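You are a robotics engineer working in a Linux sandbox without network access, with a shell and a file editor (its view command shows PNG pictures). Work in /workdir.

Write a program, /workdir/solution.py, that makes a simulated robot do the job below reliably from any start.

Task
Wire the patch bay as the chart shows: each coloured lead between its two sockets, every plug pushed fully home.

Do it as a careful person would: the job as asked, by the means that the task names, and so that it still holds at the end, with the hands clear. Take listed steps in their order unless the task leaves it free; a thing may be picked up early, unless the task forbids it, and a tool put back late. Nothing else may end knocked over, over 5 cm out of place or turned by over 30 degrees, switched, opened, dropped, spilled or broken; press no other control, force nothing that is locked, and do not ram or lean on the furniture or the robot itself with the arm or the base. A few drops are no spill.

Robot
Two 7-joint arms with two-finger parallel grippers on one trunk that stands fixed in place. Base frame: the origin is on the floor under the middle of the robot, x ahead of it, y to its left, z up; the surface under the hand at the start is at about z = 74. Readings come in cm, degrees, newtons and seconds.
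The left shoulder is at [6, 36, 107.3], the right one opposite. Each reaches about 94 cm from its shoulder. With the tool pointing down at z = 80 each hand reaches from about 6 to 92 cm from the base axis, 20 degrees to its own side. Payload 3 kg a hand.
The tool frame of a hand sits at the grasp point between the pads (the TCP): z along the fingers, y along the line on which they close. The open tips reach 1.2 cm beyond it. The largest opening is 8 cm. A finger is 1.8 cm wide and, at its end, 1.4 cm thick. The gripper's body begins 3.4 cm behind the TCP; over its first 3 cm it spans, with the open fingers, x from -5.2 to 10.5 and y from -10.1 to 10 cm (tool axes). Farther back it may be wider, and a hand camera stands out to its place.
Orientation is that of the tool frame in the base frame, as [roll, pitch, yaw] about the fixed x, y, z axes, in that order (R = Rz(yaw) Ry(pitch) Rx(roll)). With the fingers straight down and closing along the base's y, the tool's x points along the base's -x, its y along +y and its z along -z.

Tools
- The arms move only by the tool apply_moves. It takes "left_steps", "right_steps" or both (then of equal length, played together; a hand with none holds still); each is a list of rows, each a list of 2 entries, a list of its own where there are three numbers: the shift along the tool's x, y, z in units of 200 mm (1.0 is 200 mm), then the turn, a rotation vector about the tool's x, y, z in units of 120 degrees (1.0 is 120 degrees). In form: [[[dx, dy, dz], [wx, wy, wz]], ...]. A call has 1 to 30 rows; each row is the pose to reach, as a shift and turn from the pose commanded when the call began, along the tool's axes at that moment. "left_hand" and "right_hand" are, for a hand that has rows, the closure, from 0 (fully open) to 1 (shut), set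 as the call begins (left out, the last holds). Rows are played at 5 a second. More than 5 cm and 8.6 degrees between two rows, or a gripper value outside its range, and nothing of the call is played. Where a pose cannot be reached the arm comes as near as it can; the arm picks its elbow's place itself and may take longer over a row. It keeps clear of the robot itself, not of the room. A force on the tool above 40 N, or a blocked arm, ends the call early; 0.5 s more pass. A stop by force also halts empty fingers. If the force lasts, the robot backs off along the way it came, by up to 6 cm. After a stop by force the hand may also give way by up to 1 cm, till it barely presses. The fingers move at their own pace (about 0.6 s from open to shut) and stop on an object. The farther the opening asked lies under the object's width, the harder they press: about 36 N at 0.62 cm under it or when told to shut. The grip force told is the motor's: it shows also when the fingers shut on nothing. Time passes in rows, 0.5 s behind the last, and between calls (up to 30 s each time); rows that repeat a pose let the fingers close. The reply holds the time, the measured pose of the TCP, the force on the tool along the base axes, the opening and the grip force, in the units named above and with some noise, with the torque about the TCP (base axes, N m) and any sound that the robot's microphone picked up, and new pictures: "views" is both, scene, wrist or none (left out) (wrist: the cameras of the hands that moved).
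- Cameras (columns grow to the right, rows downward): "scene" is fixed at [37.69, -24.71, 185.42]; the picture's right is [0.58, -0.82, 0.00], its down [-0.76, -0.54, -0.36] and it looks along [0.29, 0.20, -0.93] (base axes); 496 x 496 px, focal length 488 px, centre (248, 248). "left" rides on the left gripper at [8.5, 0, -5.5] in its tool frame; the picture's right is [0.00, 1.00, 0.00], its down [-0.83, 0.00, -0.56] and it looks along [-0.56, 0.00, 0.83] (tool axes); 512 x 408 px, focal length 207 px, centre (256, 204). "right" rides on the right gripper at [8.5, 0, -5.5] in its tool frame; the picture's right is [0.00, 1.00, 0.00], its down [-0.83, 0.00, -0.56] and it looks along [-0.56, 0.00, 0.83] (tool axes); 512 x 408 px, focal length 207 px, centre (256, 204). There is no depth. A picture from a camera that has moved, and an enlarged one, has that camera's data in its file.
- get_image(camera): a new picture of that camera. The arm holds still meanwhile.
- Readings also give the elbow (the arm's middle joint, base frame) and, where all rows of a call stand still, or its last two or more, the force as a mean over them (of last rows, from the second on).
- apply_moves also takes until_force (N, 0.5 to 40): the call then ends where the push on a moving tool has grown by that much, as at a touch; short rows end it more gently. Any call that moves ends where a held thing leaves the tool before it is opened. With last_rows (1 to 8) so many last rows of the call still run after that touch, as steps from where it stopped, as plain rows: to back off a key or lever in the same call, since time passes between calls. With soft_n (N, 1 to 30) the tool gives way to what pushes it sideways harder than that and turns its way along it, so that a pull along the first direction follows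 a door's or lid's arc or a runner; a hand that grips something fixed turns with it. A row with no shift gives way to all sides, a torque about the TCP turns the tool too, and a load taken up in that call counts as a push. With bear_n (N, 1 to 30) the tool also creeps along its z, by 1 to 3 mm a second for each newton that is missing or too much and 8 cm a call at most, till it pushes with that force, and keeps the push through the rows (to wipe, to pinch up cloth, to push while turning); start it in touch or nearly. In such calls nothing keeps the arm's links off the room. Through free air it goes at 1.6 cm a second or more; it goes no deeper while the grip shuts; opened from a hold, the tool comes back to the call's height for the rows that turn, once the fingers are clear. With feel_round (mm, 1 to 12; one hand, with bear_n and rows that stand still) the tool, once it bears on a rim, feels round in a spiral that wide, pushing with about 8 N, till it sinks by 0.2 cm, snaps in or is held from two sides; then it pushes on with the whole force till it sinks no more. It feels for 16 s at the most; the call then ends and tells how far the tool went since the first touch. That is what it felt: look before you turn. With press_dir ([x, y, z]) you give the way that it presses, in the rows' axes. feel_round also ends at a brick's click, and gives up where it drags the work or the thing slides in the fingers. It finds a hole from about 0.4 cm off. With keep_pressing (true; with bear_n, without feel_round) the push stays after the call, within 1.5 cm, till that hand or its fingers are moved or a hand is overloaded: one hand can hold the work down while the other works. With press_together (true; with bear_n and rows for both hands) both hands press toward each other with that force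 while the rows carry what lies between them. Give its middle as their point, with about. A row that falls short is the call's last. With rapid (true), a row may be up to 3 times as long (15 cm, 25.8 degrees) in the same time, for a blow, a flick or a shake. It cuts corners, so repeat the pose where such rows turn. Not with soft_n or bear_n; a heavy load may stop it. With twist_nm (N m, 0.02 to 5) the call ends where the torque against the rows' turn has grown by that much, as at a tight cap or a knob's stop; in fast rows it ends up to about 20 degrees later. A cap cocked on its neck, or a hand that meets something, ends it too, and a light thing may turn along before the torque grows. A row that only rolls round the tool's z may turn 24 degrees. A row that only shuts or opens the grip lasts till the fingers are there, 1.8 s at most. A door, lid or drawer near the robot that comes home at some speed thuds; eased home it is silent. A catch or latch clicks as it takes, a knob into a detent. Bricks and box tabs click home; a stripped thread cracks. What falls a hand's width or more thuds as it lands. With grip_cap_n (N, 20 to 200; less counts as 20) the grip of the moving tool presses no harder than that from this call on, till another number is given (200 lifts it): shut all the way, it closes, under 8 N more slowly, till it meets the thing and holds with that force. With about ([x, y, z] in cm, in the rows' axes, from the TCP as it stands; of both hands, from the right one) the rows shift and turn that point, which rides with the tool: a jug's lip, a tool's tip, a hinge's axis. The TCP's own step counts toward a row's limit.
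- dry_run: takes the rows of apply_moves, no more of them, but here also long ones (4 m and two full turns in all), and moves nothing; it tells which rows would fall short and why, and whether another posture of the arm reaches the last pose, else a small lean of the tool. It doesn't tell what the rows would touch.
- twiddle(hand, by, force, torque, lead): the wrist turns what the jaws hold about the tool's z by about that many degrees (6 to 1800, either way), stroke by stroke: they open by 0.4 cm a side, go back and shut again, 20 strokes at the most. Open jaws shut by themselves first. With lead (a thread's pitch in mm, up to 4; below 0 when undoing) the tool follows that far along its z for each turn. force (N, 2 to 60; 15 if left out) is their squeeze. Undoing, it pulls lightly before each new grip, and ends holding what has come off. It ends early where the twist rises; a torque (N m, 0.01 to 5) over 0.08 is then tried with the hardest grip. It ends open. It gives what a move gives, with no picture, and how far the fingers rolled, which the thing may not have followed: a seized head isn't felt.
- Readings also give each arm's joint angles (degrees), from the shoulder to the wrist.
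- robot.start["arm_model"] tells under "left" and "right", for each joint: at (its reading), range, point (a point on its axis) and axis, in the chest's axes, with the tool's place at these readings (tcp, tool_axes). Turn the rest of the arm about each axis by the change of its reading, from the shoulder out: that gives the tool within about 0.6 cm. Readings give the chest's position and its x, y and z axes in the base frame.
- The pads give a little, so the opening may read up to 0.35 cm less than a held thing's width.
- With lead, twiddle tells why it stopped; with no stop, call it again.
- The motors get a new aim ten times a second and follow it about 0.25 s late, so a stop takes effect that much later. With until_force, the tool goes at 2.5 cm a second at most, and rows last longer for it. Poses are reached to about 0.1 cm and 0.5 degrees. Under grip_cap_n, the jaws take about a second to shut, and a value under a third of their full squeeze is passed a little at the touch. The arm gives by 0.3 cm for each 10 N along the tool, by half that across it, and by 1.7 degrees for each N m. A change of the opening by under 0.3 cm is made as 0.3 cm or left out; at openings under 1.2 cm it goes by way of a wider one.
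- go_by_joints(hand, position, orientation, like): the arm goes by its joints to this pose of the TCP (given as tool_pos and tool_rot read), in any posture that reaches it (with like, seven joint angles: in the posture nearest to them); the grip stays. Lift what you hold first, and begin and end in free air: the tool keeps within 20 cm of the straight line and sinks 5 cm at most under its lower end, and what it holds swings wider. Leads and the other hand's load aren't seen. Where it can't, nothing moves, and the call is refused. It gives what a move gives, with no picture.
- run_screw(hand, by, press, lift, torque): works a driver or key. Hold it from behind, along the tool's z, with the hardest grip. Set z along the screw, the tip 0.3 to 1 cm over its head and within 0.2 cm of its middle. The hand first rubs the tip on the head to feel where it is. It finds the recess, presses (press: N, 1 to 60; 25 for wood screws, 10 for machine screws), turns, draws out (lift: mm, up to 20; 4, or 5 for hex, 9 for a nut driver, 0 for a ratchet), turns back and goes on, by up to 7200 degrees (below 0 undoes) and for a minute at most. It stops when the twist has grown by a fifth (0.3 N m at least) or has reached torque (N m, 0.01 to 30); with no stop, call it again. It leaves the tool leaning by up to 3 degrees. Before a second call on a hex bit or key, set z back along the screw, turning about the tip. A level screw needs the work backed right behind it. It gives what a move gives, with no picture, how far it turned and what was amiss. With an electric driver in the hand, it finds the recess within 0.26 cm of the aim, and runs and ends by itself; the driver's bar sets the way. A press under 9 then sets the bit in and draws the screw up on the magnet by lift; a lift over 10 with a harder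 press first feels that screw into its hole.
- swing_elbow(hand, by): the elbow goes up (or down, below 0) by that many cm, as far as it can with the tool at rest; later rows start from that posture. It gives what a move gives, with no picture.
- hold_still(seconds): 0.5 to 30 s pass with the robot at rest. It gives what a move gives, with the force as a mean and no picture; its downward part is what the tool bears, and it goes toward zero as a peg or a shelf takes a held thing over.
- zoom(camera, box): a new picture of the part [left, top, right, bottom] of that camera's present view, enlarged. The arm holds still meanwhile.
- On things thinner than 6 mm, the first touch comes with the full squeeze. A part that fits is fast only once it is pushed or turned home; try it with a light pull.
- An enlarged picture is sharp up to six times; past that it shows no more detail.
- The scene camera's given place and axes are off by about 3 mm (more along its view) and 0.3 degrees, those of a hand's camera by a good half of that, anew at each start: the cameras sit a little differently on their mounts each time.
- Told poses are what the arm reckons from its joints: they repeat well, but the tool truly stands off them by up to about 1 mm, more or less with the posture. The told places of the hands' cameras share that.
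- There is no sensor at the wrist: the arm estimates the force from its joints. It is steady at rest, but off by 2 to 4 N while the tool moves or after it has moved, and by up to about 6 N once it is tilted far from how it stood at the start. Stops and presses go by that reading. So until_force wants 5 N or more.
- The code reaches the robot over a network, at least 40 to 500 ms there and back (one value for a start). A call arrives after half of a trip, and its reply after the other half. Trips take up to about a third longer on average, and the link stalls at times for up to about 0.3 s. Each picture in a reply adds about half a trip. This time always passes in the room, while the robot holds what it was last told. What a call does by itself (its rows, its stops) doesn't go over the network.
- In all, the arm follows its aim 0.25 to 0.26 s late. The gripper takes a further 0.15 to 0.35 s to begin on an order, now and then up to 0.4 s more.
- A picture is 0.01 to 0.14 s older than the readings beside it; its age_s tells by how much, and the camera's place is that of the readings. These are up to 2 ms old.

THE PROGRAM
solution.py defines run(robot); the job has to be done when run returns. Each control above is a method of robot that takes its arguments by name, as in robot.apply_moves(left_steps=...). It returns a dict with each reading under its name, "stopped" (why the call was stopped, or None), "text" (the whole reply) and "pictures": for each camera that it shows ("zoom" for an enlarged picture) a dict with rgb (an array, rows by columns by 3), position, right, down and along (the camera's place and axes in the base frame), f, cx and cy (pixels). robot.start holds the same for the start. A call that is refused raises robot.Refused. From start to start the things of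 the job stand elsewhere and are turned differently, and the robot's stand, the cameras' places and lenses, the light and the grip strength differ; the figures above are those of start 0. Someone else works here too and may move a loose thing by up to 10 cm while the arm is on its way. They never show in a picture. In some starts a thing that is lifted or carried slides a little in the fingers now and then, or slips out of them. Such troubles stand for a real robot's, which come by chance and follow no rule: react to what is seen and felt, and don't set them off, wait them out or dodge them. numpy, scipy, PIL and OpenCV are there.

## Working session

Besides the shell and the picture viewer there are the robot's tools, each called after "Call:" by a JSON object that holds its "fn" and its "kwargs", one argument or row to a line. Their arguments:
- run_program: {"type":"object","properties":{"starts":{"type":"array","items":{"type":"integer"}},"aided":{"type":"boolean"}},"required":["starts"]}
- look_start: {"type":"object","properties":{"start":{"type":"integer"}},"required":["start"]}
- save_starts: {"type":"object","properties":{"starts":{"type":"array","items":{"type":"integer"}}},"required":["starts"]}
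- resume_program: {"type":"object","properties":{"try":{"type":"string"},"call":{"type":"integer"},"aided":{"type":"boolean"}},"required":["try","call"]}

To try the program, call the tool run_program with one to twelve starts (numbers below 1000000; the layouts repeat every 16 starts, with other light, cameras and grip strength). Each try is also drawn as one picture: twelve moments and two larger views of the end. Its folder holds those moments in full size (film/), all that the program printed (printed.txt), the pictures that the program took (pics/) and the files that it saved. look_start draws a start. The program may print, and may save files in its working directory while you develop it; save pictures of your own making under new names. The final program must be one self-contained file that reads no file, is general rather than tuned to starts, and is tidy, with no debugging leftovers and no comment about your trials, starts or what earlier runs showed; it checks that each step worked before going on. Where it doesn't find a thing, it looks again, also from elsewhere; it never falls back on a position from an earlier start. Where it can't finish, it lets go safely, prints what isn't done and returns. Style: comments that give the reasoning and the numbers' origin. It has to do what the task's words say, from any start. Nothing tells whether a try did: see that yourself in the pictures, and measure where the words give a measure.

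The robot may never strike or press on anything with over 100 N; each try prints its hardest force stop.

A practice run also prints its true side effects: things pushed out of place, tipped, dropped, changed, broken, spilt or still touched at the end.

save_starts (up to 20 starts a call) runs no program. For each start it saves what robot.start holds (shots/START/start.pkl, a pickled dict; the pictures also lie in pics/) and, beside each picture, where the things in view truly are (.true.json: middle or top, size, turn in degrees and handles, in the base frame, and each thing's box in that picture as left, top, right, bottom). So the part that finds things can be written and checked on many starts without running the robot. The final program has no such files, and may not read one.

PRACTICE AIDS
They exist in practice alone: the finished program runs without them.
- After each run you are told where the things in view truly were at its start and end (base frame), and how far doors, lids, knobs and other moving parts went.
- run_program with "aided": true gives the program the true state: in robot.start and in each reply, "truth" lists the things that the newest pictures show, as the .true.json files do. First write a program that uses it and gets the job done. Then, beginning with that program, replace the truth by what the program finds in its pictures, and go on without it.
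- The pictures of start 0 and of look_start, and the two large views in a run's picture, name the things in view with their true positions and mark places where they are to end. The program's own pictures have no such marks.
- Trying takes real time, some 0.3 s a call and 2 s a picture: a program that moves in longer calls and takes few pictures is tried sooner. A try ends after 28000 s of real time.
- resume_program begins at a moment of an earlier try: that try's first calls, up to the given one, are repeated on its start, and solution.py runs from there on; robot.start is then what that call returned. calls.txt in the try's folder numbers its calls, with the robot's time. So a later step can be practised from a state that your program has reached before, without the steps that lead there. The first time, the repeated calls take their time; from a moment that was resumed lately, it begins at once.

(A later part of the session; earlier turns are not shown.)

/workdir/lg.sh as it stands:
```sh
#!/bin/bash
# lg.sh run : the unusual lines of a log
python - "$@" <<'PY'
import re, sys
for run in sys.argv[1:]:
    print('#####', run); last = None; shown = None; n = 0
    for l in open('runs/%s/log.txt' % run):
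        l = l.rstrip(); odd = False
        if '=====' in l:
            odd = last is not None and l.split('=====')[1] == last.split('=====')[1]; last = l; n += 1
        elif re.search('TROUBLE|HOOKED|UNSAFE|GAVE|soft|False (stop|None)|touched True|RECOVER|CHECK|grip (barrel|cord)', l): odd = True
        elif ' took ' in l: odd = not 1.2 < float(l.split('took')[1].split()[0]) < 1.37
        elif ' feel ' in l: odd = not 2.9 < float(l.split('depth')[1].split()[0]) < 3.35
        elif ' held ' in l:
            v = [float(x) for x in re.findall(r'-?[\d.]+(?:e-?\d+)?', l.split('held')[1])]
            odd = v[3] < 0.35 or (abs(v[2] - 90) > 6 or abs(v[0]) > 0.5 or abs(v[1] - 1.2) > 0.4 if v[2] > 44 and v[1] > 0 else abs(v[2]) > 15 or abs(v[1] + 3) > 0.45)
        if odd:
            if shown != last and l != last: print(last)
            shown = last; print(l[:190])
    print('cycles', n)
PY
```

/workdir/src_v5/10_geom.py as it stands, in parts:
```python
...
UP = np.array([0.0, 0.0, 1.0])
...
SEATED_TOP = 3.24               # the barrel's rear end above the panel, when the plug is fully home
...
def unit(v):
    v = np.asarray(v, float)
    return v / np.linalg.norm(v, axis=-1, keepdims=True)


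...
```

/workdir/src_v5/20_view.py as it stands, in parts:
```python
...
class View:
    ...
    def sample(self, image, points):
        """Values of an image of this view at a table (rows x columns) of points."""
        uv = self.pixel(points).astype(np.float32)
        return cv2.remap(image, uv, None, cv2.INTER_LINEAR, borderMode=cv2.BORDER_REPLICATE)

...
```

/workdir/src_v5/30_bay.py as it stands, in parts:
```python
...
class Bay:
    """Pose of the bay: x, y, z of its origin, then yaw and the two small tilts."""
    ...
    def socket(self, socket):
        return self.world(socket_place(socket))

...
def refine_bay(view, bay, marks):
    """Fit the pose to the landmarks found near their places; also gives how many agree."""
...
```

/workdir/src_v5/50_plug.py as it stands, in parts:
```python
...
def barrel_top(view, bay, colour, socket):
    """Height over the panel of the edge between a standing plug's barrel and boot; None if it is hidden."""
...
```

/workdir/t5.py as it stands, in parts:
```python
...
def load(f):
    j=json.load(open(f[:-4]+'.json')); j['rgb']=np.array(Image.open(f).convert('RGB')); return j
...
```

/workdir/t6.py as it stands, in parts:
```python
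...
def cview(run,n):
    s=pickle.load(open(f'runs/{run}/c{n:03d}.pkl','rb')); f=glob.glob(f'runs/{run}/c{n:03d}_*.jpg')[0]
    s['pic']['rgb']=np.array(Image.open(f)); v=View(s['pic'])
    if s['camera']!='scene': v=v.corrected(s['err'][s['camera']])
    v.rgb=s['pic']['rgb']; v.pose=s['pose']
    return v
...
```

```bash
cd /workdir && ./lg.sh 034_start95 034_start81 034_start86 034_start90 | grep -v 'RECOVER draw '; cat runs/034_start*/printed.txt
```

```text
##### 034_start95
[14 17s] ===== yellow (-1, 5)
[22 35s] grip barrel [ 56.04 -20.32  75.32  11.7    0.     0.  ] 0.0 2.9 touched False 75.36
[23 36s] RECOVER entry [ 73.41 -14.62  74.2 ]
[35 54s] RECOVER drawn [-0.02  0.1   0.1   0.03 -0.03  0.31] [-0.4 -0.4 -1.6]
[40 66s] ===== yellow (-1, 5)
[346 763s] ===== blue (1, 2)
[384 843s] CHECK {(-1, 5): [0.04, 0.02, 0.04, 0.04, -0.02], (1, 3): [0.06, 0.0, 0.7], (-1, 4): [0.04, -0.02, 0.02, -0.02, 0.02, -0.02], (1, 6): [0.0], (-1, 2): [0.0, -0.02, 0.0, 0.0, -0.04],
cycles 13
##### 034_start81
[14 20s] ===== purple (-1, 4)
[22 39s] grip barrel [ 55.28  17.18  75.31 -32.24  -8.     0.  ] 0.32 2.9 touched False 75.33
[23 41s] RECOVER entry [61.89 13.03 74.2 ]
[43 69s] RECOVER drawn [ 0.46 -0.14  0.04 -1.35 -0.16 -0.36] [ 0.   0.3 -1.5]
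[48 81s] ===== purple (-1, 4)
[73 142s] HOOKED level 5 0 [63.24 -3.68 84.54  4.    0.1   0.3 ] [-2.7  1.5 -3.7]
[77 150s] ===== purple (1, 6)
[86 177s] grip pin [  50.32   -4.85   75.63 -243.06    0.     13.  ] 1.94 2.1 touched True 75.76
[106 227s] ===== red (-1, 2)
[114 248s] grip cord [75.4  27.74 75.32  2.19  0.    0.  ] 0.0 1.9 touched False 75.33
[121 267s] ===== red (-1, 2)
[128 282s] grip cord [ 44.23 -12.64  75.32 -26.56   0.     0.  ] 0.0 1.9 touched False 75.36
[136 312s] ===== red (-1, 2)
[161 380s] HOOKED level 5 0 [64.82  4.54 85.02  3.8  -0.1  -0.  ] [-1.6  1.2  0.9]
[221 531s] ===== yellow (1, 3)
[242 582s] feel [ 0.07  0.03 -3.52  0.    0.5  -0.1 ] depth 2.75 False stopped in row 3 (left hand): it sank and bears again, or is 1.3
[243 586s] soft [ 0.07  0.01 -4.01  0.1  -0.4   0.1 ] depth 3.24 True 1.3
[390 943s] ===== green (1, 4)
[424 1020s] CHECK {(-1, 4): [0.04, 0.08, 0.02], (1, 6): [0.06, 0.0, 0.0], (-1, 2): [0.0, 0.0, 0.02], (1, 1): [0.0, 0.0, 0.02], (-1, 5): [0.02, 0.02, 0.02], (1, 3): [0.06, 0.06], (-1, 1): [0.
[431 1040s] RECOVER seated grip (1, 4) [ 0.06  0.02  0.16  0.28  0.1  -0.1 ] 1.32
[432 1044s] RECOVER pressed False [ 0.04 -0.01 -0.09 -0.5  -0.8   0.1 ]
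[445 1069s] CHECK {(-1, 4): [0.04, 0.06], (1, 6): [-0.02, 0.0], (-1, 2): [0.0, 0.0, 0.02], (1, 1): [0.0, 0.0, 0.0], (-1, 5): [0.06, 0.02, 0.02], (1, 3): [0.06, 0.02, 0.06, 0.0], (-1, 1): [0.
cycles 15
##### 034_start86
[14 15s] ===== yellow (-1, 5)
[22 34s] grip barrel [ 56.52 -12.42  75.32   1.38   0.     0.  ] 0.0 2.9 touched False 75.29
[23 35s] RECOVER entry [ 62.97 -12.57  74.2 ]
[38 52s] RECOVER drawn [ 0.01  0.03  0.06 -0.09 -0.65  0.17] [-1.4 -1.6  0.9]
[43 63s] ===== yellow (-1, 5)
[98 184s] ===== purple (-1, 4)
[106 205s] grip barrel [54.26 15.55 75.32 12.07  0.    0.  ] 0.0 2.9 touched False 75.39
[107 207s] RECOVER entry [61.9  17.42 74.2 ]
[128 227s] RECOVER drawn [-0.31 -0.2  -0.12  1.6   0.18 -0.54] [-0.4 -1.2  1.5]
[133 237s] ===== purple (-1, 4)
[300 591s] ===== green (-1, 3)
[323 640s] feel [ 0.1  -0.06 -3.4   0.2   0.    0.5 ] depth 2.68 False stopped in row 3 (right hand): it sank and bears again, or i 1.26
[324 644s] soft [ 0.09 -0.12 -3.87  1.7  -1.5  -0.4 ] depth 3.14 True 1.26
[386 773s] ===== blue (1, 2)
[421 848s] CHECK {(-1, 5): [0.04, 0.02], (1, 3): [-0.04], (-1, 4): [0.02], (1, 6): [0.04, -0.02, 0.02, 0.0], (-1, 2): [-0.02, -0.02], (1, 1): [0.0, -0.02, 0.0], (-1, 7): [0.02, 0.0, 0.0, 0.0
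cycles 14
##### 034_start90
[14 17s] ===== red (-1, 2)
[22 37s] grip barrel [49.54 11.17 75.32  3.76  0.    0.  ] 0.0 2.9 touched False 75.28
[23 38s] RECOVER entry [54.56  7.57 74.2 ]
[36 55s] RECOVER drawn [-0.07 -0.1   0.09 -0.06  0.29  0.09] [ 1.1 -0.8 -1.1]
[41 66s] ===== red (-1, 2)
[96 178s] ===== yellow (-1, 5)
[104 196s] grip barrel [ 46.99 -22.38  75.32  23.84   0.     0.  ] 0.0 2.9 touched False 75.39
[105 197s] RECOVER entry [ 54.47 -24.56  74.2 ]
[118 214s] RECOVER drawn [ 0.13 -0.06  0.08  0.06  0.02 -0.03] [ 0.4  1.  -0.2]
[123 226s] ===== yellow (-1, 5)
[290 582s] ===== orange (-1, 7)
[298 596s] grip barrel [ 64.17 -43.73  75.32  -9.24   0.     0.  ] 0.0 2.9 touched False 75.32
[305 612s] ===== orange (-1, 7)
[389 797s] ===== green (1, 4)
[423 864s] CHECK {(-1, 2): [0.0, -0.02, 0.0], (1, 1): [-0.02], (-1, 5): [0.02, 0.04, 0.02], (1, 3): [-0.02, 0.0], (-1, 4): [0.02, 0.02, 0.02, 0.02], (1, 6): [0.04, 0.02, 0.02], (-1, 1): [0.0
[430 881s] RECOVER seated grip (1, 4) [ 0.01 -0.03  0.16 -0.16  0.    0.2 ] 1.26
[431 885s] RECOVER pressed False [ 0.07 -0.01 -0.11  0.   -0.7  -0.1 ]
[444 907s] CHECK {(-1, 2): [-0.02, -0.02, 0.0], (1, 1): [-0.04], (-1, 5): [0.04, 0.04, 0.02], (1, 3): [0.0, 0.0], (-1, 4): [0.02, 0.02, 0.02, 0.02], (1, 6): [0.04, 0.0, 0.02], (-1, 1): [0.0,
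[451 924s] RECOVER seated grip (1, 4) [ 0.07 -0.    0.22 -0.26 -0.2  -0.2 ] 1.26
[452 927s] RECOVER pressed False [ 0.02 -0.05 -0.03  0.   -0.6   0.1 ]
[465 950s] CHECK {(-1, 2): [0.0, 0.0, 0.0], (1, 1): [-0.04], (-1, 5): [0.02, 0.04, 0.02], (1, 3): [0.0, 0.02], (-1, 4): [0.02, 0.02, 0.02, 0.02], (1, 6): [0.04, 0.02, 0.02], (-1, 1): [0.0, -
cycles 15
```

View /workdir/runs/034_start81/film.png

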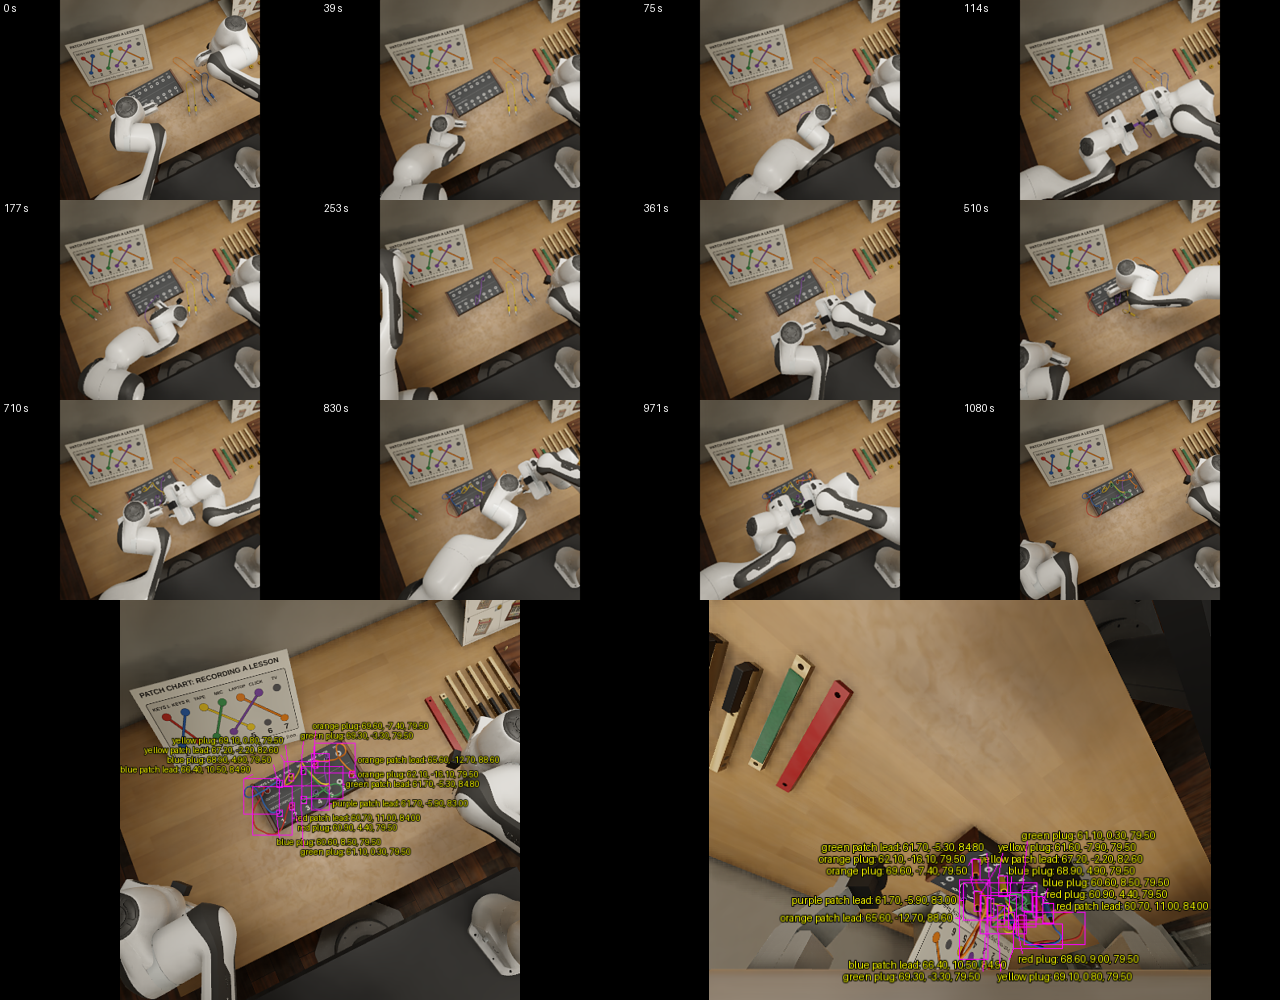

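```bash
cd /workdir && grep -h CHECK runs/034_start*/log.txt | cut -c1-420
```

```text
[424 1020s] CHECK {(-1, 4): [0.04, 0.08, 0.02], (1, 6): [0.06, 0.0, 0.0], (-1, 2): [0.0, 0.0, 0.02], (1, 1): [0.0, 0.0, 0.02], (-1, 5): [0.02, 0.02, 0.02], (1, 3): [0.06, 0.06], (-1, 1): [0.0, -0.02, 0.0], (1, 2): [0.02], (-1, 7): [0.04, 0.0, 0.04, 0.02], (1, 5): [0.02], (-1, 3): [0.08, 0.06, 0.06, 0.08], (1, 4): [0.1, 0.36]}
[445 1069s] CHECK {(-1, 4): [0.04, 0.06], (1, 6): [-0.02, 0.0], (-1, 2): [0.0, 0.0, 0.02], (1, 1): [0.0, 0.0, 0.0], (-1, 5): [0.06, 0.02, 0.02], (1, 3): [0.06, 0.02, 0.06, 0.0], (-1, 1): [0.02, -0.02, 0.0], (1, 2): [0.02], (-1, 7): [0.06, 0.0, 0.04, 0.02], (1, 5): [0.06, 0.0, 0.0], (-1, 3): [0.08, 0.06, 0.06], (1, 4): [0.02, -0.06, 0.26, -0.06]}
[421 848s] CHECK {(-1, 5): [0.04, 0.02], (1, 3): [-0.04], (-1, 4): [0.02], (1, 6): [0.04, -0.02, 0.02, 0.0], (-1, 2): [-0.02, -0.02], (1, 1): [0.0, -0.02, 0.0], (-1, 7): [0.02, 0.0, 0.0, 0.0], (1, 5): [-0.04, 0.0], (-1, 3): [-0.02], (1, 4): [0.02, 0.02], (-1, 1): [-0.02, -0.02, -0.04], (1, 2): [0.0, 0.4, 0.04]}
[423 864s] CHECK {(-1, 2): [0.0, -0.02, 0.0], (1, 1): [-0.02], (-1, 5): [0.02, 0.04, 0.02], (1, 3): [-0.02, 0.0], (-1, 4): [0.02, 0.02, 0.02, 0.02], (1, 6): [0.04, 0.02, 0.02], (-1, 1): [0.0, 0.0, 0.02], (1, 2): [-0.02], (-1, 7): [0.0, 0.02, -0.02, 0.0], (1, 5): [0.02], (-1, 3): [0.0, -0.02, 0.02], (1, 4): [0.08, 0.42, 0.14]}
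[444 907s] CHECK {(-1, 2): [-0.02, -0.02, 0.0], (1, 1): [-0.04], (-1, 5): [0.04, 0.04, 0.02], (1, 3): [0.0, 0.0], (-1, 4): [0.02, 0.02, 0.02, 0.02], (1, 6): [0.04, 0.0, 0.02], (-1, 1): [0.0, -0.02, 0.02], (1, 2): [-0.02], (-1, 7): [0.0, 0.02, -0.02, 0.0], (1, 5): [0.02, 0.02], (-1, 3): [0.0, -0.02, 0.02], (1, 4): [0.0, 0.4, 0.08]}
[465 950s] CHECK {(-1, 2): [0.0, 0.0, 0.0], (1, 1): [-0.04], (-1, 5): [0.02, 0.04, 0.02], (1, 3): [0.0, 0.02], (-1, 4): [0.02, 0.02, 0.02, 0.02], (1, 6): [0.04, 0.02, 0.02], (-1, 1): [0.0, -0.02, 0.0], (1, 2): [-0.04], (-1, 7): [0.02, 0.02, -0.02, 0.0], (1, 5): [0.04, 0.02], (-1, 3): [0.0, -0.02, 0.02], (1, 4): [0.0, 0.36, 0.06]}
[384 843s] CHECK {(-1, 5): [0.04, 0.02, 0.04, 0.04, -0.02], (1, 3): [0.06, 0.0, 0.7], (-1, 4): [0.04, -0.02, 0.02, -0.02, 0.02, -0.02], (1, 6): [0.0], (-1, 2): [0.0, -0.02, 0.0, 0.0, -0.04], (1, 1): [0.02, 0.0, 0.02], (-1, 7): [-0.02, 0.04, 0.0, -0.02], (1, 5): [-0.02], (-1, 3): [0.02, -0.02, 0.0, -0.02, 0.0, -0.04], (1, 4): [0.36, 0.0, 0.1, 0.0], (-1, 1): [-0.02, -0.02], (1, 2): [0.02, 0.24, 0.06]}
```

Call:
{"fn": "run_program", "kwargs": {
  "starts": [93,80,82,83,85,89]
}}

```text
start 93: the program ran to its end; ended at 887 s after 431 calls; force stops 0; side effects: none; picture: runs/035_start93/film.png
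truly, at the start (base frame, cm): red patch lead middle [62.3, 20.5, 74.3]; red plug middle [51.4, 24.4, 74.7], turned -70.0 degrees; red plug middle [50.7, 20.3, 74.7], turned -91.0 degrees; blue patch lead middle [76.3, -51.3, 74.3]; blue plug middle [65.0, -48.3, 74.7], turned 6.0 degrees; blue plug middle [64.7, -52.5, 74.7], turned 76.0 degrees; yellow patch lead middle [57.7, -26.4, 74.3]; yellow plug middle [46.0, -24.5, 74.7], turned -73.0 degrees; yellow plug middle [47.1, -28.6, 74.7], turned 98.0 degrees; green patch lead middle [80.2, 27.1, 74.3]; green plug middle [71.3, 34.5, 74.7], turned 51.0 degrees; green plug middle [69.1, 30.9, 74.7], turned -113.0 degrees; orange patch lead middle [68.1, -31.5, 74.3]; orange plug middle [56.6, -33.5, 74.7], turned 78.0 degrees; orange plug middle [58.1, -37.5, 74.7], turned 99.0 degrees; purple patch lead middle [67.3, 11.7, 74.3]
truly, at the end (base frame, cm): red patch lead middle [61.1, 5.5, 82.1]; red plug middle [68.2, 3.4, 79.5], turned -67.0 degrees; red plug middle [59.8, 0.2, 79.5], turned -7.0 degrees; blue patch lead middle [60.3, -1.7, 85.3]; blue plug middle [60.2, 4.3, 79.5], turned -10.0 degrees; blue plug middle [67.7, -0.7, 79.5], turned 54.0 degrees; yellow patch lead middle [63.4, -10.5, 83.0]; yellow plug middle [58.4, -12.0, 79.5], turned -37.0 degrees; yellow plug middle [67.2, -4.8, 79.5], turned 119.0 degrees; green patch lead middle [61.2, -10.5, 82.9]; green plug middle [66.8, -8.8, 79.5], turned -129.0 degrees; green plug middle [59.3, -3.9, 79.5], turned -4.0 degrees; orange patch lead middle [60.0, -13.7, 84.1]; orange plug middle [66.3, -12.9, 79.5], turned -54.0 degrees; orange plug middle [57.5, -20.2, 79.5], turned -6.0 degrees; purple patch lead middle [58.3, -15.0, 83.1]
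Not done: the orange plug in back socket 5 seems not to be fully home.

start 80: the program ran to its end; ended at 1037 s after 506 calls; force stops 0; side effects: none; picture: runs/035_start80/film.png
truly, at the start (base frame, cm): red patch lead middle [63.5, 25.5, 74.3]; red plug middle [52.3, 28.7, 74.7], turned -66.0 degrees; red plug middle [51.9, 24.5, 74.7], turned -88.0 degrees; blue patch lead middle [79.0, -49.1, 74.3]; blue plug middle [70.3, -41.4, 74.7], turned -20.0 degrees; blue plug middle [68.1, -45.0, 74.7], turned 50.0 degrees; yellow patch lead middle [69.8, -24.7, 74.3]; yellow plug middle [58.2, -23.5, 74.7], turned 62.0 degrees; yellow plug middle [58.5, -27.7, 74.7], turned 83.0 degrees; green patch lead middle [59.6, 38.9, 74.3]; green plug middle [47.9, 38.5, 74.7], turned 80.0 degrees; green plug middle [48.8, 34.4, 74.7], turned -66.0 degrees; orange patch lead middle [79.5, -32.9, 74.3]; orange plug middle [69.1, -30.2, 74.7], turned 97.0 degrees; orange plug middle [70.1, -34.3, 74.7], turned 98.0 degrees; purple patch lead middle [57.7, 14.5, 74.4]
truly, at the end (base frame, cm): red patch lead middle [61.0, 10.8, 82.1]; red plug middle [67.8, 8.9, 79.5], turned -63.0 degrees; red plug middle [59.6, 5.3, 79.5], turned -6.0 degrees; blue patch lead middle [58.6, 4.4, 85.7]; blue plug middle [67.6, 4.9, 79.5], turned -152.0 degrees; blue plug middle [59.8, 9.4, 79.5], turned -3.0 degrees; yellow patch lead middle [60.3, 0.9, 82.5]; yellow plug middle [67.4, 0.8, 79.5], turned -133.0 degrees; yellow plug middle [58.9, -7.0, 79.5], turned -9.0 degrees; green patch lead middle [58.8, -4.7, 83.6]; green plug middle [67.1, -3.3, 79.5], turned -64.0 degrees; green plug middle [59.4, 1.2, 79.5], turned -1.0 degrees; orange patch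 lead middle [61.7, -13.0, 82.9]; orange plug middle [58.5, -15.2, 79.5], turned -9.0 degrees; orange plug middle [66.9, -7.4, 79.5], turned 153.0 degrees; purple patch lead middle [61.5, -10.4, 81.5]
Not done: the purple plug in back socket 6 seems not to be fully home.

start 82: the program ran to its end; ended at 917 s after 381 calls; force stops 0; side effects: none; picture: runs/035_start82/film.png
truly, at the start (base frame, cm): red patch lead middle [62.2, 31.6, 74.9]; red plug middle [50.8, 29.1, 74.7], turned 114.0 degrees; red plug middle [52.6, 25.4, 74.7], turned 113.0 degrees; blue patch lead middle [78.0, -39.8, 74.3]; blue plug middle [67.3, -35.2, 74.7], turned -20.0 degrees; blue plug middle [66.4, -39.3, 74.7], turned 67.0 degrees; yellow patch lead middle [80.6, -20.2, 74.3]; yellow plug middle [72.8, -17.6, 74.7], turned -54.0 degrees; yellow plug middle [71.7, -21.6, 74.7], turned 65.0 degrees; green patch lead middle [71.2, 31.6, 74.3]; green plug middle [60.8, 37.2, 74.7], turned 12.0 degrees; green plug middle [59.8, 33.1, 74.7], turned -105.0 degrees; orange patch lead middle [69.8, -29.6, 74.3]; orange plug middle [60.7, -22.2, 74.7], turned 38.0 degrees; orange plug middle [58.7, -25.9, 74.7], turned 50.0 degrees; purple patch lead middle [74.3, 20.7, 74.6]
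truly, at the end (base frame, cm): red patch lead middle [68.1, 17.2, 81.2]; red plug middle [64.5, 11.0, 79.5], turned -2.0 degrees; red plug middle [72.7, 14.8, 79.5], turned 97.0 degrees; blue patch lead middle [64.6, 11.9, 88.9]; blue plug middle [72.5, 10.7, 79.5], turned -135.0 degrees; blue plug middle [64.6, 15.1, 79.5], turned -5.0 degrees; yellow patch lead middle [66.4, 6.4, 81.7]; yellow plug middle [72.4, 6.6, 79.5], turned 165.0 degrees; yellow plug middle [64.1, -1.3, 79.5], turned -15.0 degrees; green patch lead middle [63.6, 1.5, 84.9]; green plug middle [72.3, 2.5, 79.5], turned -61.0 degrees; green plug middle [64.4, 6.9, 79.5], turned -3.0 degrees; orange patch lead middle [64.3, -1.6, 83.7]; orange plug middle [72.1, -1.6, 79.5], turned -45.0 degrees; orange plug middle [63.9, -9.5, 79.5], turned -3.0 degrees; purple patch lead middle [70.3, -3.0, 82.4]

start 83: the program ran to its end; ended at 884 s after 445 calls; force stops 0; side effects: none; picture: runs/035_start83/film.png
truly, at the start (base frame, cm): red patch lead middle [57.2, 24.5, 74.7]; red plug middle [46.3, 20.2, 74.7], turned 120.0 degrees; red plug middle [48.6, 16.7, 74.7], turned 121.0 degrees; blue patch lead middle [57.5, -29.2, 74.3]; blue plug middle [46.7, -30.9, 74.7], turned 24.0 degrees; blue plug middle [48.2, -34.9, 74.7], turned 103.0 degrees; yellow patch lead middle [73.6, -24.6, 74.3]; yellow plug middle [64.0, -22.5, 74.7], turned -18.0 degrees; yellow plug middle [63.9, -26.7, 74.7], turned 62.0 degrees; green patch lead middle [78.9, 36.0, 74.3]; green plug middle [68.9, 42.0, 74.7], turned 48.0 degrees; green plug middle [67.4, 38.1, 74.7], turned -99.0 degrees; orange patch lead middle [75.1, -37.4, 74.3]; orange plug middle [64.8, -31.9, 74.7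], turned 32.0 degrees; orange plug middle [63.6, -35.9, 74.7], turned 59.0 degrees; purple patch lead middle [68.8, 21.6, 74.3]
truly, at the end (base frame, cm): red patch lead middle [62.7, 10.8, 82.2]; red plug middle [59.4, 4.8, 79.5], turned 1.0 degrees; red plug middle [67.4, 8.8, 79.5], turned 115.0 degrees; blue patch lead middle [59.9, 3.9, 81.5]; blue plug middle [59.4, 8.9, 79.5], turned -3.0 degrees; blue plug middle [67.4, 4.7, 79.5], turned 49.0 degrees; yellow patch lead middle [61.2, -6.5, 83.6]; yellow plug middle [59.2, -7.5, 79.5], turned -6.0 degrees; yellow plug middle [67.3, 0.6, 79.5], turned 27.0 degrees; green patch lead middle [58.8, -5.0, 84.7]; green plug middle [67.3, -3.5, 79.5], turned -61.0 degrees; green plug middle [59.3, 0.7, 79.5], turned 3.0 degrees; orange patch lead middle [59.3, -8.6, 82.7]; orange plug middle [67.2, -7.6, 79.5], turned -35.0 degrees; orange plug middle [59.1, -15.7, 79.5], turned -6.0 degrees; purple patch lead middle [58.7, -10.4, 84.3]

start 85: the program ran to its end; ended at 968 s after 420 calls; force stops 0; side effects: none; picture: runs/035_start85/film.png
truly, at the start (base frame, cm): red patch lead middle [55.9, 16.6, 74.3]; red plug middle [47.3, 16.5, 74.7], turned -105.0 degrees; red plug middle [45.7, 12.6, 74.7], turned 59.0 degrees; blue patch lead middle [82.1, -48.6, 74.3]; blue plug middle [70.6, -47.1, 74.7], turned 14.0 degrees; blue plug middle [70.8, -51.3, 74.7], turned 84.0 degrees; yellow patch lead middle [60.8, -31.7, 74.3]; yellow plug middle [50.2, -26.8, 74.7], turned 43.0 degrees; yellow plug middle [49.1, -30.9, 74.7], turned 64.0 degrees; green patch lead middle [75.5, 31.2, 74.3]; green plug middle [65.7, 37.5, 74.7], turned 46.0 degrees; green plug middle [64.1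, 33.6, 74.7], turned -101.0 degrees; orange patch lead middle [78.0, -38.5, 74.3]; orange plug middle [66.6, -35.9, 74.7], turned 55.0 degrees; orange plug middle [66.4, -40.1, 74.7], turned 76.0 degrees; purple patch lead middle [71.5, 15.0, 74.3]
truly, at the end (base frame, cm): red patch lead middle [66.4, 6.7, 81.9]; red plug middle [70.7, 4.4, 79.5], turned 160.0 degrees; red plug middle [63.0, -0.1, 79.5], turned 5.0 degrees; blue patch lead middle [65.0, -1.5, 83.0]; blue plug middle [62.8, 3.9, 79.5], turned 0.0 degrees; blue plug middle [71.0, 0.3, 79.5], turned 59.0 degrees; yellow patch lead middle [62.1, -6.3, 83.5]; yellow plug middle [63.8, -12.4, 79.5], turned 1.0 degrees; yellow plug middle [71.2, -3.8, 79.5], turned 121.0 degrees; green patch lead middle [66.4, -10.3, 81.8]; green plug middle [71.5, -7.8, 79.5], turned -129.0 degrees; green plug middle [63.3, -4.2, 79.5], turned -2.0 degrees; orange patch lead middle [65.0, -15.7, 89.3]; orange plug middle [71.8, -11.9, 79.5], turned -56.0 degrees; orange plug middle [64.2, -20.6, 79.5], turned -155.0 degrees; purple patch lead middle [64.3, -15.5, 83.3]

start 89: the program ran to its end; ended at 892 s after 418 calls; force stops 1, the hardest at 40 N; side effects: none; picture: runs/035_start89/film.png
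truly, at the start (base frame, cm): red patch lead middle [75.8, 18.2, 74.4]; red plug middle [64.2, 18.7, 74.7], turned -170.0 degrees; red plug middle [64.8, 14.4, 74.7], turned -66.0 degrees; blue patch lead middle [67.9, -53.4, 74.3]; blue plug middle [56.3, -53.2, 74.7], turned 20.0 degrees; blue plug middle [57.0, -57.3, 74.7], turned 90.0 degrees; yellow patch lead middle [54.6, -29.8, 74.3]; yellow plug middle [47.2, -20.6, 74.7], turned -26.0 degrees; yellow plug middle [45.1, -24.2, 74.7], turned 55.0 degrees; green patch lead middle [63.9, 18.1, 74.3]; green plug middle [52.5, 20.7, 74.7], turned 53.0 degrees; green plug middle [52.4, 16.5, 74.7], turned 63.0 degrees; orange patch lead middle [57.5, -41.1, 74.3]; orange plug middle [45.8, -41.3, 74.7], turned 69.0 degrees; orange plug middle [46.7, -45.4, 74.7], turned 90.0 degrees; purple patch lead middle [60.1, 8.1, 74.3]
truly, at the end (base frame, cm): red patch lead middle [57.9, -3.6, 85.5]; red plug middle [58.6, -5.6, 79.5], turned 13.0 degrees; red plug middle [66.0, -0.5, 79.5], turned 123.0 degrees; blue patch lead middle [58.7, 0.3, 85.3]; blue plug middle [58.1, -1.5, 79.5], turned 8.0 degrees; blue plug middle [66.5, -4.6, 79.5], turned 62.0 degrees; yellow patch lead middle [58.4, -12.6, 82.2]; yellow plug middle [67.0, -8.6, 79.5], turned -127.0 degrees; yellow plug middle [60.1, -17.8, 79.5], turned -160.0 degrees; green patch lead middle [60.9, -15.8, 84.8]; green plug middle [59.1, -9.6, 79.5], turned 11.0 degrees; green plug middle [67.5, -12.7, 79.5], turned 56.0 degrees; orange patch lead middle [59.2, -19.8, 85.8]; orange plug middle [61.1, -25.9, 79.5], turned 49.0 degrees; orange plug middle [68.0, -16.8, 79.5], turned 68.0 degrees; purple patch lead middle [61.0, -21.1, 83.1]
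```

```bash
cd /workdir && ./lg.sh 035_start93 035_start80 035_start82 035_start83 035_start85 035_start89 | grep -v 'RECOVER draw ' | grep -v CHECK; grep -h CHECK runs/035_start93/log.txt runs/035_start80/log.txt | cut -c1-420
```

```text
##### 035_start93
[14 15s] ===== yellow (-1, 5)
[22 31s] grip barrel [ 46.98 -24.27  75.32  13.93   0.     0.  ] 0.0 2.9 touched False 75.36
[23 32s] RECOVER entry [ 52.5  -23.08  74.2 ]
[36 50s] RECOVER drawn [ 0.13 -0.11  0.19 -0.08  0.07  0.14] [-0.5  0.6 -0.5]
[41 61s] ===== yellow (-1, 5)
[349 727s] ===== blue (1, 2)
[391 810s] RECOVER seated grip (1, 5) [-0.01 -0.01 -0.01 -0.31  0.1   0.4 ] 1.28
[392 814s] RECOVER pressed False [ 0.01  0.02 -0.02  0.   -0.9  -0.5 ]
[413 853s] RECOVER seated grip (1, 5) [ 0.01 -0.05  0.04 -0.03  0.1  -0.2 ] 1.28
[414 857s] RECOVER pressed False [ 0.04  0.04 -0.02  0.1  -0.9  -0.  ]
cycles 13
##### 035_start80
[14 15s] ===== purple (-1, 4)
[22 32s] grip barrel [ 47.48  12.    75.32 -28.75   0.     0.  ] 0.0 2.9 touched False 75.32
[23 33s] RECOVER entry [57.12 13.83 74.2 ]
[36 51s] RECOVER drawn [ 0.02 -0.02  0.11 -0.06  0.09 -0.11] [ 1.  -0.2 -0.4]
[41 63s] ===== purple (-1, 4)
[66 124s] HOOKED level 5 0 [61.84 -3.   84.91 -3.3  -0.1   0.2 ] [-0.8 -2.6 -0.4]
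[97 184s] ===== yellow (-1, 5)
[123 240s] HOOKED level 5 0 [60.   -7.06 84.84 -3.3   0.5   0.1 ] [ 0.2  2.6 -2.6]
[153 299s] ===== orange (-1, 7)
[176 351s] feel [ 0.03 -0.12 -3.35  0.3   0.3  -0.7 ] depth 2.65 False stopped in row 3 (left hand): it sank and bears again, or is 1.29
[177 355s] soft [ 0.   -0.13 -3.79  0.4  -0.6  -0.6 ] depth 3.09 False 1.26
[189 377s] RECOVER seated grip (-1, 7) [-0.04  0.   -0.04  0.02 -0.3  -0.1 ] 1.33
[190 380s] RECOVER pressed False [-0.02 -0.05 -0.28  0.2  -0.7  -0.6 ]
[363 746s] ===== green (1, 4)
[408 833s] RECOVER seated grip (1, 6) [ 0.04  0.06  0.3  -0.14  0.   -0.2 ] 1.3
[409 837s] RECOVER pressed False [-0.12  0.02 -0.1  -0.5  -0.3   0.8 ]
[421 860s] RECOVER seated grip (-1, 7) [ 0.06  0.03  0.08  0.45 -0.5  -0.2 ] 1.3
[422 863s] RECOVER pressed True [ 0.1   0.04 -0.58  0.2   0.3   0.8 ]
[435 891s] RECOVER seated grip (1, 1) [-0.06 -0.04  0.   -0.06  0.2   0.2 ] 1.3
[436 894s] RECOVER pressed False [ 0.04  0.03 -0.13 -0.7  -1.7   0.2 ]
[459 938s] RECOVER seated grip (1, 6) [ 0.03  0.02  0.01 -0.02  0.    0.2 ] 1.29
[460 942s] RECOVER pressed False [ 0.02 -0.03 -0.18 -0.1  -1.1  -0.4 ]
[473 970s] RECOVER seated grip (1, 1) [-0.04 -0.03  0.02 -0.17  0.1   0.5 ] 1.3
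[474 973s] RECOVER pressed False [ 0.03  0.02 -0.2  -0.5  -0.8   0.  ]
[486 997s] RECOVER seated grip (1, 4) [-0.06  0.02  0.01  0.12 -0.1  -0.3 ] 1.3
[487 1001s] RECOVER pressed False [-0.01 -0.01 -0.11  0.   -0.8  -0.1 ]
cycles 13
##### 035_start82
[14 21s] ===== purple (-1, 4)
[23 42s] RECOVER entry [77.05 18.91 74.2 ]
[35 63s] RECOVER drawn [ 0.11 -0.08  0.03  0.14 -0.11 -0.07] [ 0.3  0.5 -1.8]
[40 76s] ===== purple (-1, 4)
[344 825s] ===== blue (1, 2)
cycles 13
##### 035_start83
[71 140s] ===== yellow (-1, 5)
[79 155s] grip barrel [ 64.94 -22.7   75.63  -0.27   0.   -13.  ] 2.39 2.0 touched True 75.75
[80 156s] RECOVER entry [ 71.64 -19.85  74.2 ]
[93 173s] RECOVER drawn [-0.04 -0.17  0.09 -0.08  0.21 -0.01] [ 0.5 -1.1 -1. ]
[98 185s] ===== yellow (-1, 5)
[123 244s] HOOKED level 5 0 [60.88 -7.41 84.82 -0.4  -0.2   0.  ] [ 0.5 -1.1  0.6]
[320 643s] ===== green (-1, 3)
[343 692s] feel [ 0.1  -0.05 -3.55 -0.1   0.1   1.  ] depth 2.81 False stopped in row 3 (right hand): it sank and bears again, or i 1.29
[344 696s] soft [ 0.13 -0.04 -3.62  0.    0.    1.  ] depth 2.88 False 1.29
[355 715s] RECOVER seated grip (-1, 3) [ 0.01 -0.03  0.12  0.    0.1   0.1 ] 1.29
[356 718s] RECOVER pressed False [ 0.01  0.02 -0.16  0.1  -0.6   0.2 ]
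[362 730s] ===== green (1, 4)
[413 822s] RECOVER seated grip (-1, 3) [ 0.02 -0.08  0.01  0.34 -0.2   0.  ] 1.25
[414 825s] RECOVER pressed False [ 0.03  0.03 -0.19  0.   -0.8   0.2 ]
[426 848s] RECOVER seated grip (1, 4) [-0.03  0.03  0.1  -0.18  0.1  -0.  ] 1.29
[427 852s] RECOVER pressed False [-0.01 -0.05 -0.04  0.   -1.1   0.1 ]
cycles 13
##### 035_start85
[266 604s] ===== green (1, 4)
[283 642s] held [-0.47  1.22 98.6 ] [0.5]
[293 665s] ===== orange (-1, 7)
[305 692s] grip barrel [ 67.41 -40.04  75.32  -3.24   0.     0.  ] 0.0 2.9 touched False 75.31
[312 709s] ===== orange (-1, 7)
[341 782s] ===== orange (1, 5)
[358 819s] held [-0.4   1.25 96.5 ] [0.75]
[383 880s] RECOVER seated grip (1, 4) [ 0.08  0.04  0.11 -0.36 -0.4   0.3 ] 1.29
[384 884s] RECOVER pressed False [ 0.02  0.02 -0.1  -0.1  -0.5  -0.1 ]
[404 931s] RECOVER seated grip (-1, 3) [ 0.2   0.02  0.41 -0.5  -0.7   0.1 ] 1.43
[405 935s] RECOVER pressed False [ 0.15  0.05 -0.15  0.1  -0.6  -0.4 ]
cycles 13
##### 035_start89
[14 16s] ===== yellow (-1, 5)
[22 35s] grip barrel [ 46.   -24.66  75.63 -28.08   0.     0.  ] 0.0 2.9 touched False 75.61
[23 36s] RECOVER entry [ 57.01 -30.64  74.2 ]
[36 54s] RECOVER drawn [ 0.09 -0.13  0.02  0.2   0.18  0.01] [ 0.3  0.9 -0.8]
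[41 66s] ===== yellow (-1, 5)
[207 434s] ===== orange (-1, 7)
[233 479s] grip barrel [ 46.76 -41.18  75.32  10.95   0.     0.  ] 0.0 2.9 touched False 75.31
[240 495s] ===== orange (-1, 7)
[352 744s] ===== blue (-1, 1)
[360 764s] grip pin [ 54.33 -53.58  75.32   9.05   0.     0.  ] 0.0 2.1 touched True 75.35
[381 812s] ===== blue (1, 2)
cycles 14
[384 793s] CHECK {(-1, 5): [0.04, 0.02, 0.04], (1, 3): [0.04, -0.02], (-1, 4): [0.04, 0.0, 0.02, 0.0], (1, 6): [0.02], (-1, 7): [0.0, 0.02, 0.02], (1, 5): [0.4], (-1, 2): [0.0, -0.02, -0.02, -0.02], (1, 1): [0.0, 0.04], (-1, 3): [0.0, 0.0, 0.0, -0.02], (1, 4): [0.0], (-1, 1): [0.02, 0.02], (1, 2): [0.0, 0.22, 0.0]}
[406 837s] CHECK {(-1, 5): [0.06, 0.02, 0.04], (1, 3): [0.04, -0.02], (-1, 4): [0.04, 0.0, 0.02, 0.0], (1, 6): [0.0], (-1, 7): [0.0, 0.02, 0.0], (1, 5): [0.42], (-1, 2): [0.02, -0.02, -0.02, -0.02], (1, 1): [0.0, 0.04], (-1, 3): [0.02, -0.02, 0.02, -0.02], (1, 4): [-0.02], (-1, 1): [0.0, 0.02], (1, 2): [0.0, 0.22, 0.0]}
[428 880s] CHECK {(-1, 5): [0.04, 0.0, 0.04], (1, 3): [0.04, -0.04], (-1, 4): [0.04, 0.0, 0.04, -0.02], (1, 6): [0.0], (-1, 7): [0.0, 0.04, 0.0], (1, 5): [0.38], (-1, 2): [0.02, -0.02, 0.0, 0.0], (1, 1): [0.0, 0.04], (-1, 3): [0.02, 0.0, 0.0, -0.06], (1, 4): [-0.02], (-1, 1): [0.0, 0.02], (1, 2): [0.0, 0.24, 0.0]}
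[401 816s] CHECK {(-1, 4): [0.06, 0.08], (1, 6): [0.46], (-1, 5): [0.08, -0.04, 0.06, 0.0, 0.06], (1, 3): [0.02, 0.16, -0.02], (-1, 7): [0.38, 0.36, 0.36, 0.36], (1, 5): [0.0, 0.14, 0.08, 0.08], (-1, 2): [-0.02, 0.02, -0.04, -0.02, 0.04], (1, 1): [-0.02, 0.14, 0.14], (-1, 1): [0.02, -0.34, 0.04, 0.06], (1, 2): [-0.02, -0.02, 0.08], (-1, 3): [0.02, -0.04], (1, 4): [0.06, 0.14, 0.06, 0.12]}
[452 922s] CHECK {(-1, 4): [0.06, 0.04], (1, 6): [0.36], (-1, 5): [0.02, 0.04, -0.04, 0.04], (1, 3): [0.04, 0.14, 0.0], (-1, 7): [0.04, 0.02, 0.02, 0.02], (1, 5): [0.02, 0.14], (-1, 2): [-0.02, 0.02, -0.02, 0.02], (1, 1): [0.0, 0.12, 0.12], (-1, 1): [0.52, -0.2, 0.04, 0.04], (1, 2): [0.0, -0.02, 0.08], (-1, 3): [0.02, 0.1], (1, 4): [0.1, 0.06, 0.12, 0.08, 0.14]}
[503 1029s] CHECK {(-1, 4): [0.06, 0.04], (1, 6): [0.34], (-1, 5): [0.02, 0.02, 0.04, -0.06, 0.04], (1, 3): [0.0, 0.14, -0.02, 0.3], (-1, 7): [0.04, 0.0, 0.02, 0.02], (1, 5): [0.0, 0.12], (-1, 2): [0.0, 0.02, -0.02, 0.02], (1, 1): [0.0, 0.06, 0.1], (-1, 1): [0.38, -0.16, 0.04, 0.04], (1, 2): [0.0, -0.02, 0.06], (-1, 3): [0.02, 0.26], (1, 4): [0.02, 0.0, 0.02, 0.02, 0.04]}
```

```bash
cd /workdir && cat t11.py; ls runs/035_start80 | grep -v '^c[0-9]' ; ls runs/035_start80/film | head -30; tail -32 runs/035_start80/trace.txt | cut -c1-160
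```

```text
exec(open('t6.py').read().split("if __name__")[0])
import sys
run=sys.argv[1]
pose,marks,seated=pickle.load(open(f'runs/{run}/final.pkl','rb'))
ns=[int(f.split('/c')[-1][:3]) for f in sorted(glob.glob(f'runs/{run}/c*_zoom.jpg'))[-4:]]
rows=[]
for n in ns:
    v=cview(run,n); bay,c=refine_bay(v,Bay(pose),marks); row=[]
    for s in sorted(seated):
        p=bay.socket(s); side=unit(np.cross(UP,p-v.eye))
        zs=np.arange(4.5,-1,-0.025); xs=np.arange(-1.3,1.3,0.025)
        P=p+zs[:,None,None]*UP+xs[None,:,None]*side
        im=v.sample(v.rgb,P).copy()
        for z in (0,3.1): im[int((4.5-z)/0.025),:12]=(255,0,255); im[int((4.5-z)/0.025),-12:]=(255,0,255)
        row.append(im)
    rows.append(np.hstack(row))
Image.fromarray(np.vstack(rows)).save('v/a.png')
calls.txt
film
film.png
final.pkl
log.txt
pics
printed.txt
solution.py
trace.txt
00_0s.png
01_38s.png
02_76s.png
03_125s.png
04_178s.png
05_255s.png
06_325s.png
07_453s.png
08_627s.png
09_774s.png
10_905s.png
11_1037s.png
[474 973.2s] apply | l [67.8, 8.9, 81.7, -3.9, -0.7, 0.5] w1.31 F[-2, 2, 31] J[8, 43, 17, 97, -17, 42, 30] left joints allow a turn about the tool's z of: [260.
[475 975.1s] apply | l [67.8, 8.9, 81.8, -3.9, -0.7, 0.8] w2.50 F[0, 1, 0] J[8, 42, 17, 98, -17, 42, 30] left joints allow a turn about the tool's z of: [260.0,
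[476 976.2s] apply | l [67.6, 9.0, 81.6, -4.1, -0.5, 0.9] w2.50 F[0, 1, 3] J[8, 42, 17, 98, -16, 41, 29] left joints allow a turn about the tool's z of: [260.0,
[477 979.5s] apply | l [72.7, 8.5, 85.0, -3.6, 0.3, -0.2] w2.50 F[1, 0, -1] J[10, 47, 17, 83, -15, 53, 27] left joints allow a turn about the tool's z of: [250.
[478 983.9s] apply | l [72.8, 8.6, 94.0, -3.9, -0.1, 0.0] w2.50 F[1, 1, -1] J[9, 40, 18, 82, -13, 60, 25] left joints allow a turn about the tool's z of: [250.0
[479 985.2s] apply | l [72.7, 8.7, 101.0, -3.9, -0.1, 0.0] w2.50 F[0, 0, 0] J[9, 36, 18, 78, -12, 68, 24] left joints allow a turn about the tool's z of: [250.0
[480 985.2s] zoom 
[481 988.2s] go_by | l [46.0, 36.0, 101.0, -44.9, -0.1, -0.2] w2.50 F[0, 1, -1] J[-11, -22, 11, 151, 5, 50, -49] 
[482 991.0s] apply | r [67.1, -3.2, 94.0, -3.3, -0.1, -0.0] w2.50 F[-1, -1, 2] J[11, 35, 21, 91, -14, 57, 40] right joints allow a turn about the tool's z of: [
[483 991.0s] get_i 
[484 993.2s] apply | r [67.1, -3.4, 85.9, -3.2, -0.1, -0.0] w2.50 F[1, 0, 1] J[13, 41, 18, 92, -16, 49, 41] right joints allow a turn about the tool's z of: [11
[485 995.9s] apply | r [67.0, -3.3, 81.9, -3.2, -0.1, -0.1] w2.50 F[-1, -2, 3] J[14, 45, 17, 92, -17, 45, 41] right joints allow a turn about the tool's z of: [
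[486 997.1s] apply | r [67.0, -3.3, 81.9, -3.2, -0.1, -0.3] w1.30 F[0, 0, 2] J[13, 45, 17, 92, -17, 45, 41] right joints allow a turn about the tool's z of: [11
[487 1000.7s] apply | r [67.0, -3.3, 81.8, -3.2, -0.9, -0.4] w1.30 F[-1, 1, 31] J[14, 45, 17, 93, -17, 44, 41] right joints allow a turn about the tool's z of: 
[488 1002.7s] apply | r [67.0, -3.4, 81.8, -3.2, -0.8, -0.6] w2.50 F[0, -1, 2] J[14, 45, 17, 93, -17, 44, 41] right joints allow a turn about the tool's z of: [
[489 1003.9s] apply | r [66.7, -3.4, 81.6, -3.2, 0.0, -0.2] w2.50 F[1, 0, 3] J[14, 45, 17, 93, -17, 45, 41] right joints allow a turn about the tool's z of: [11
[490 1007.3s] apply | r [71.9, -3.7, 84.9, -3.1, 0.4, 0.8] w2.50 F[-1, 1, 0] J[14, 50, 16, 78, -16, 55, 37] right joints allow a turn about the tool's z of: [10
[491 1011.7s] apply | r [72.0, -3.6, 94.0, -3.6, -0.1, -0.2] w2.50 F[0, 0, -1] J[13, 42, 18, 77, -13, 62, 36] right joints allow a turn about the tool's z of: [
[492 1012.9s] apply | r [72.1, -3.6, 101.0, -3.1, -0.1, 0.2] w2.50 F[2, -1, 1] J[14, 39, 18, 72, -12, 71, 35] right joints allow a turn about the tool's z of: [
[493 1012.9s] zoom 
[494 1016.1s] go_by | r [46.0, -36.0, 101.0, 45.0, 0.1, -0.1] w2.50 F[0, 0, 1] J[-11, -22, 11, 150, 5, 51, -49] 
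[495 1018.4s] apply | l [46.3, 21.9, 95.0, -56.0, -35.1, -0.1] w8.00 F[0, 1, -2] J[25, -13, -4, 158, 75, 19, -104] | r [41.3, -9.8, 94.8, 17.4, -35.2, 0.2] w7.9
[496 1018.4s] zoom 
[497 1018.4s] zoom 
[498 1025.2s] apply | l [42.0, 6.1, 95.2, -23.7, -35.1, 0.1] w8.00 F[2, 0, 0] J[-35, -38, 91, 150, 95, 15, -48] | r [43.4, -26.1, 95.0, 49.7, -34.8, 0.1] w7.98 
[499 1025.2s] zoom 
[500 1025.2s] zoom 
[501 1029.1s] apply | l [44.1, 13.8, 95.0, -42.2, -35.0, 0.0] w8.00 F[1, 1, -3] J[-36, -34, 75, 156, 102, 30, -88] | r [42.3, -18.2, 95.0, 35.2, -34.8, -0.4] w7
[502 1029.1s] zoom 
[503 1029.1s] zoom 
[504 1034.7s] go_by | l [46.0, 36.0, 101.0, -44.9, 0.2, 0.0] w8.00 F[2, 0, -1] J[-12, -22, 12, 150, 5, 51, -49] 
[505 1037.0s] go_by | r [46.0, -36.1, 101.0, 45.0, -0.1, -0.2] w7.98 F[0, 1, 0] J[-11, -22, 11, 150, 6, 51, -50] 
```

```bash
cd /workdir && cat > t15.py <<'E'
exec(open('t6.py').read().split("if __name__")[0])
import sys
run=sys.argv[1]; socks=eval(sys.argv[2]); k=int(sys.argv[3]) if len(sys.argv)>3 else 6
pose,marks,seated=pickle.load(open(f'runs/{run}/final.pkl','rb'))
ns=[int(f.split('/c')[-1][:3]) for f in sorted(glob.glob(f'runs/{run}/c*_zoom.jpg'))[-k:]]
rows=[]
for s in socks:
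    row=[]
    for n in ns:
        v=cview(run,n); bay,c=refine_bay(v,Bay(pose),marks)
        p=bay.socket(s); side=unit(np.cross(UP,p-v.eye))
        zs=np.arange(5.5,-1,-0.016); xs=np.arange(-1.6,1.6,0.016)
        P=p+zs[:,None,None]*UP+xs[None,:,None]*side
        im=v.sample(v.rgb,P).copy()
        t=barrel_top(v,bay,seated[s],s)
        for z in (0,3.24): im[int((5.5-z)/0.016),:20]=(255,0,255); im[int((5.5-z)/0.016),-20:]=(255,0,255)
        cv2.putText(im,'%d %s'%(n,'-' if t is None else '%.2f'%(t-SEATED_TOP)),(2,14),0,0.5,(255,255,255),1)
        row.append(im)
    rows.append(np.hstack(row))
Image.fromarray(np.vstack(rows)).save('v/a.png')
E
python t15.py 035_start80 '[(1,6),(1,1),(-1,1)]' 6; cp v/a.png v/b.png; python t15.py 035_start93 '[(1,5),(1,2)]' 6
```

```text
(no output)
```

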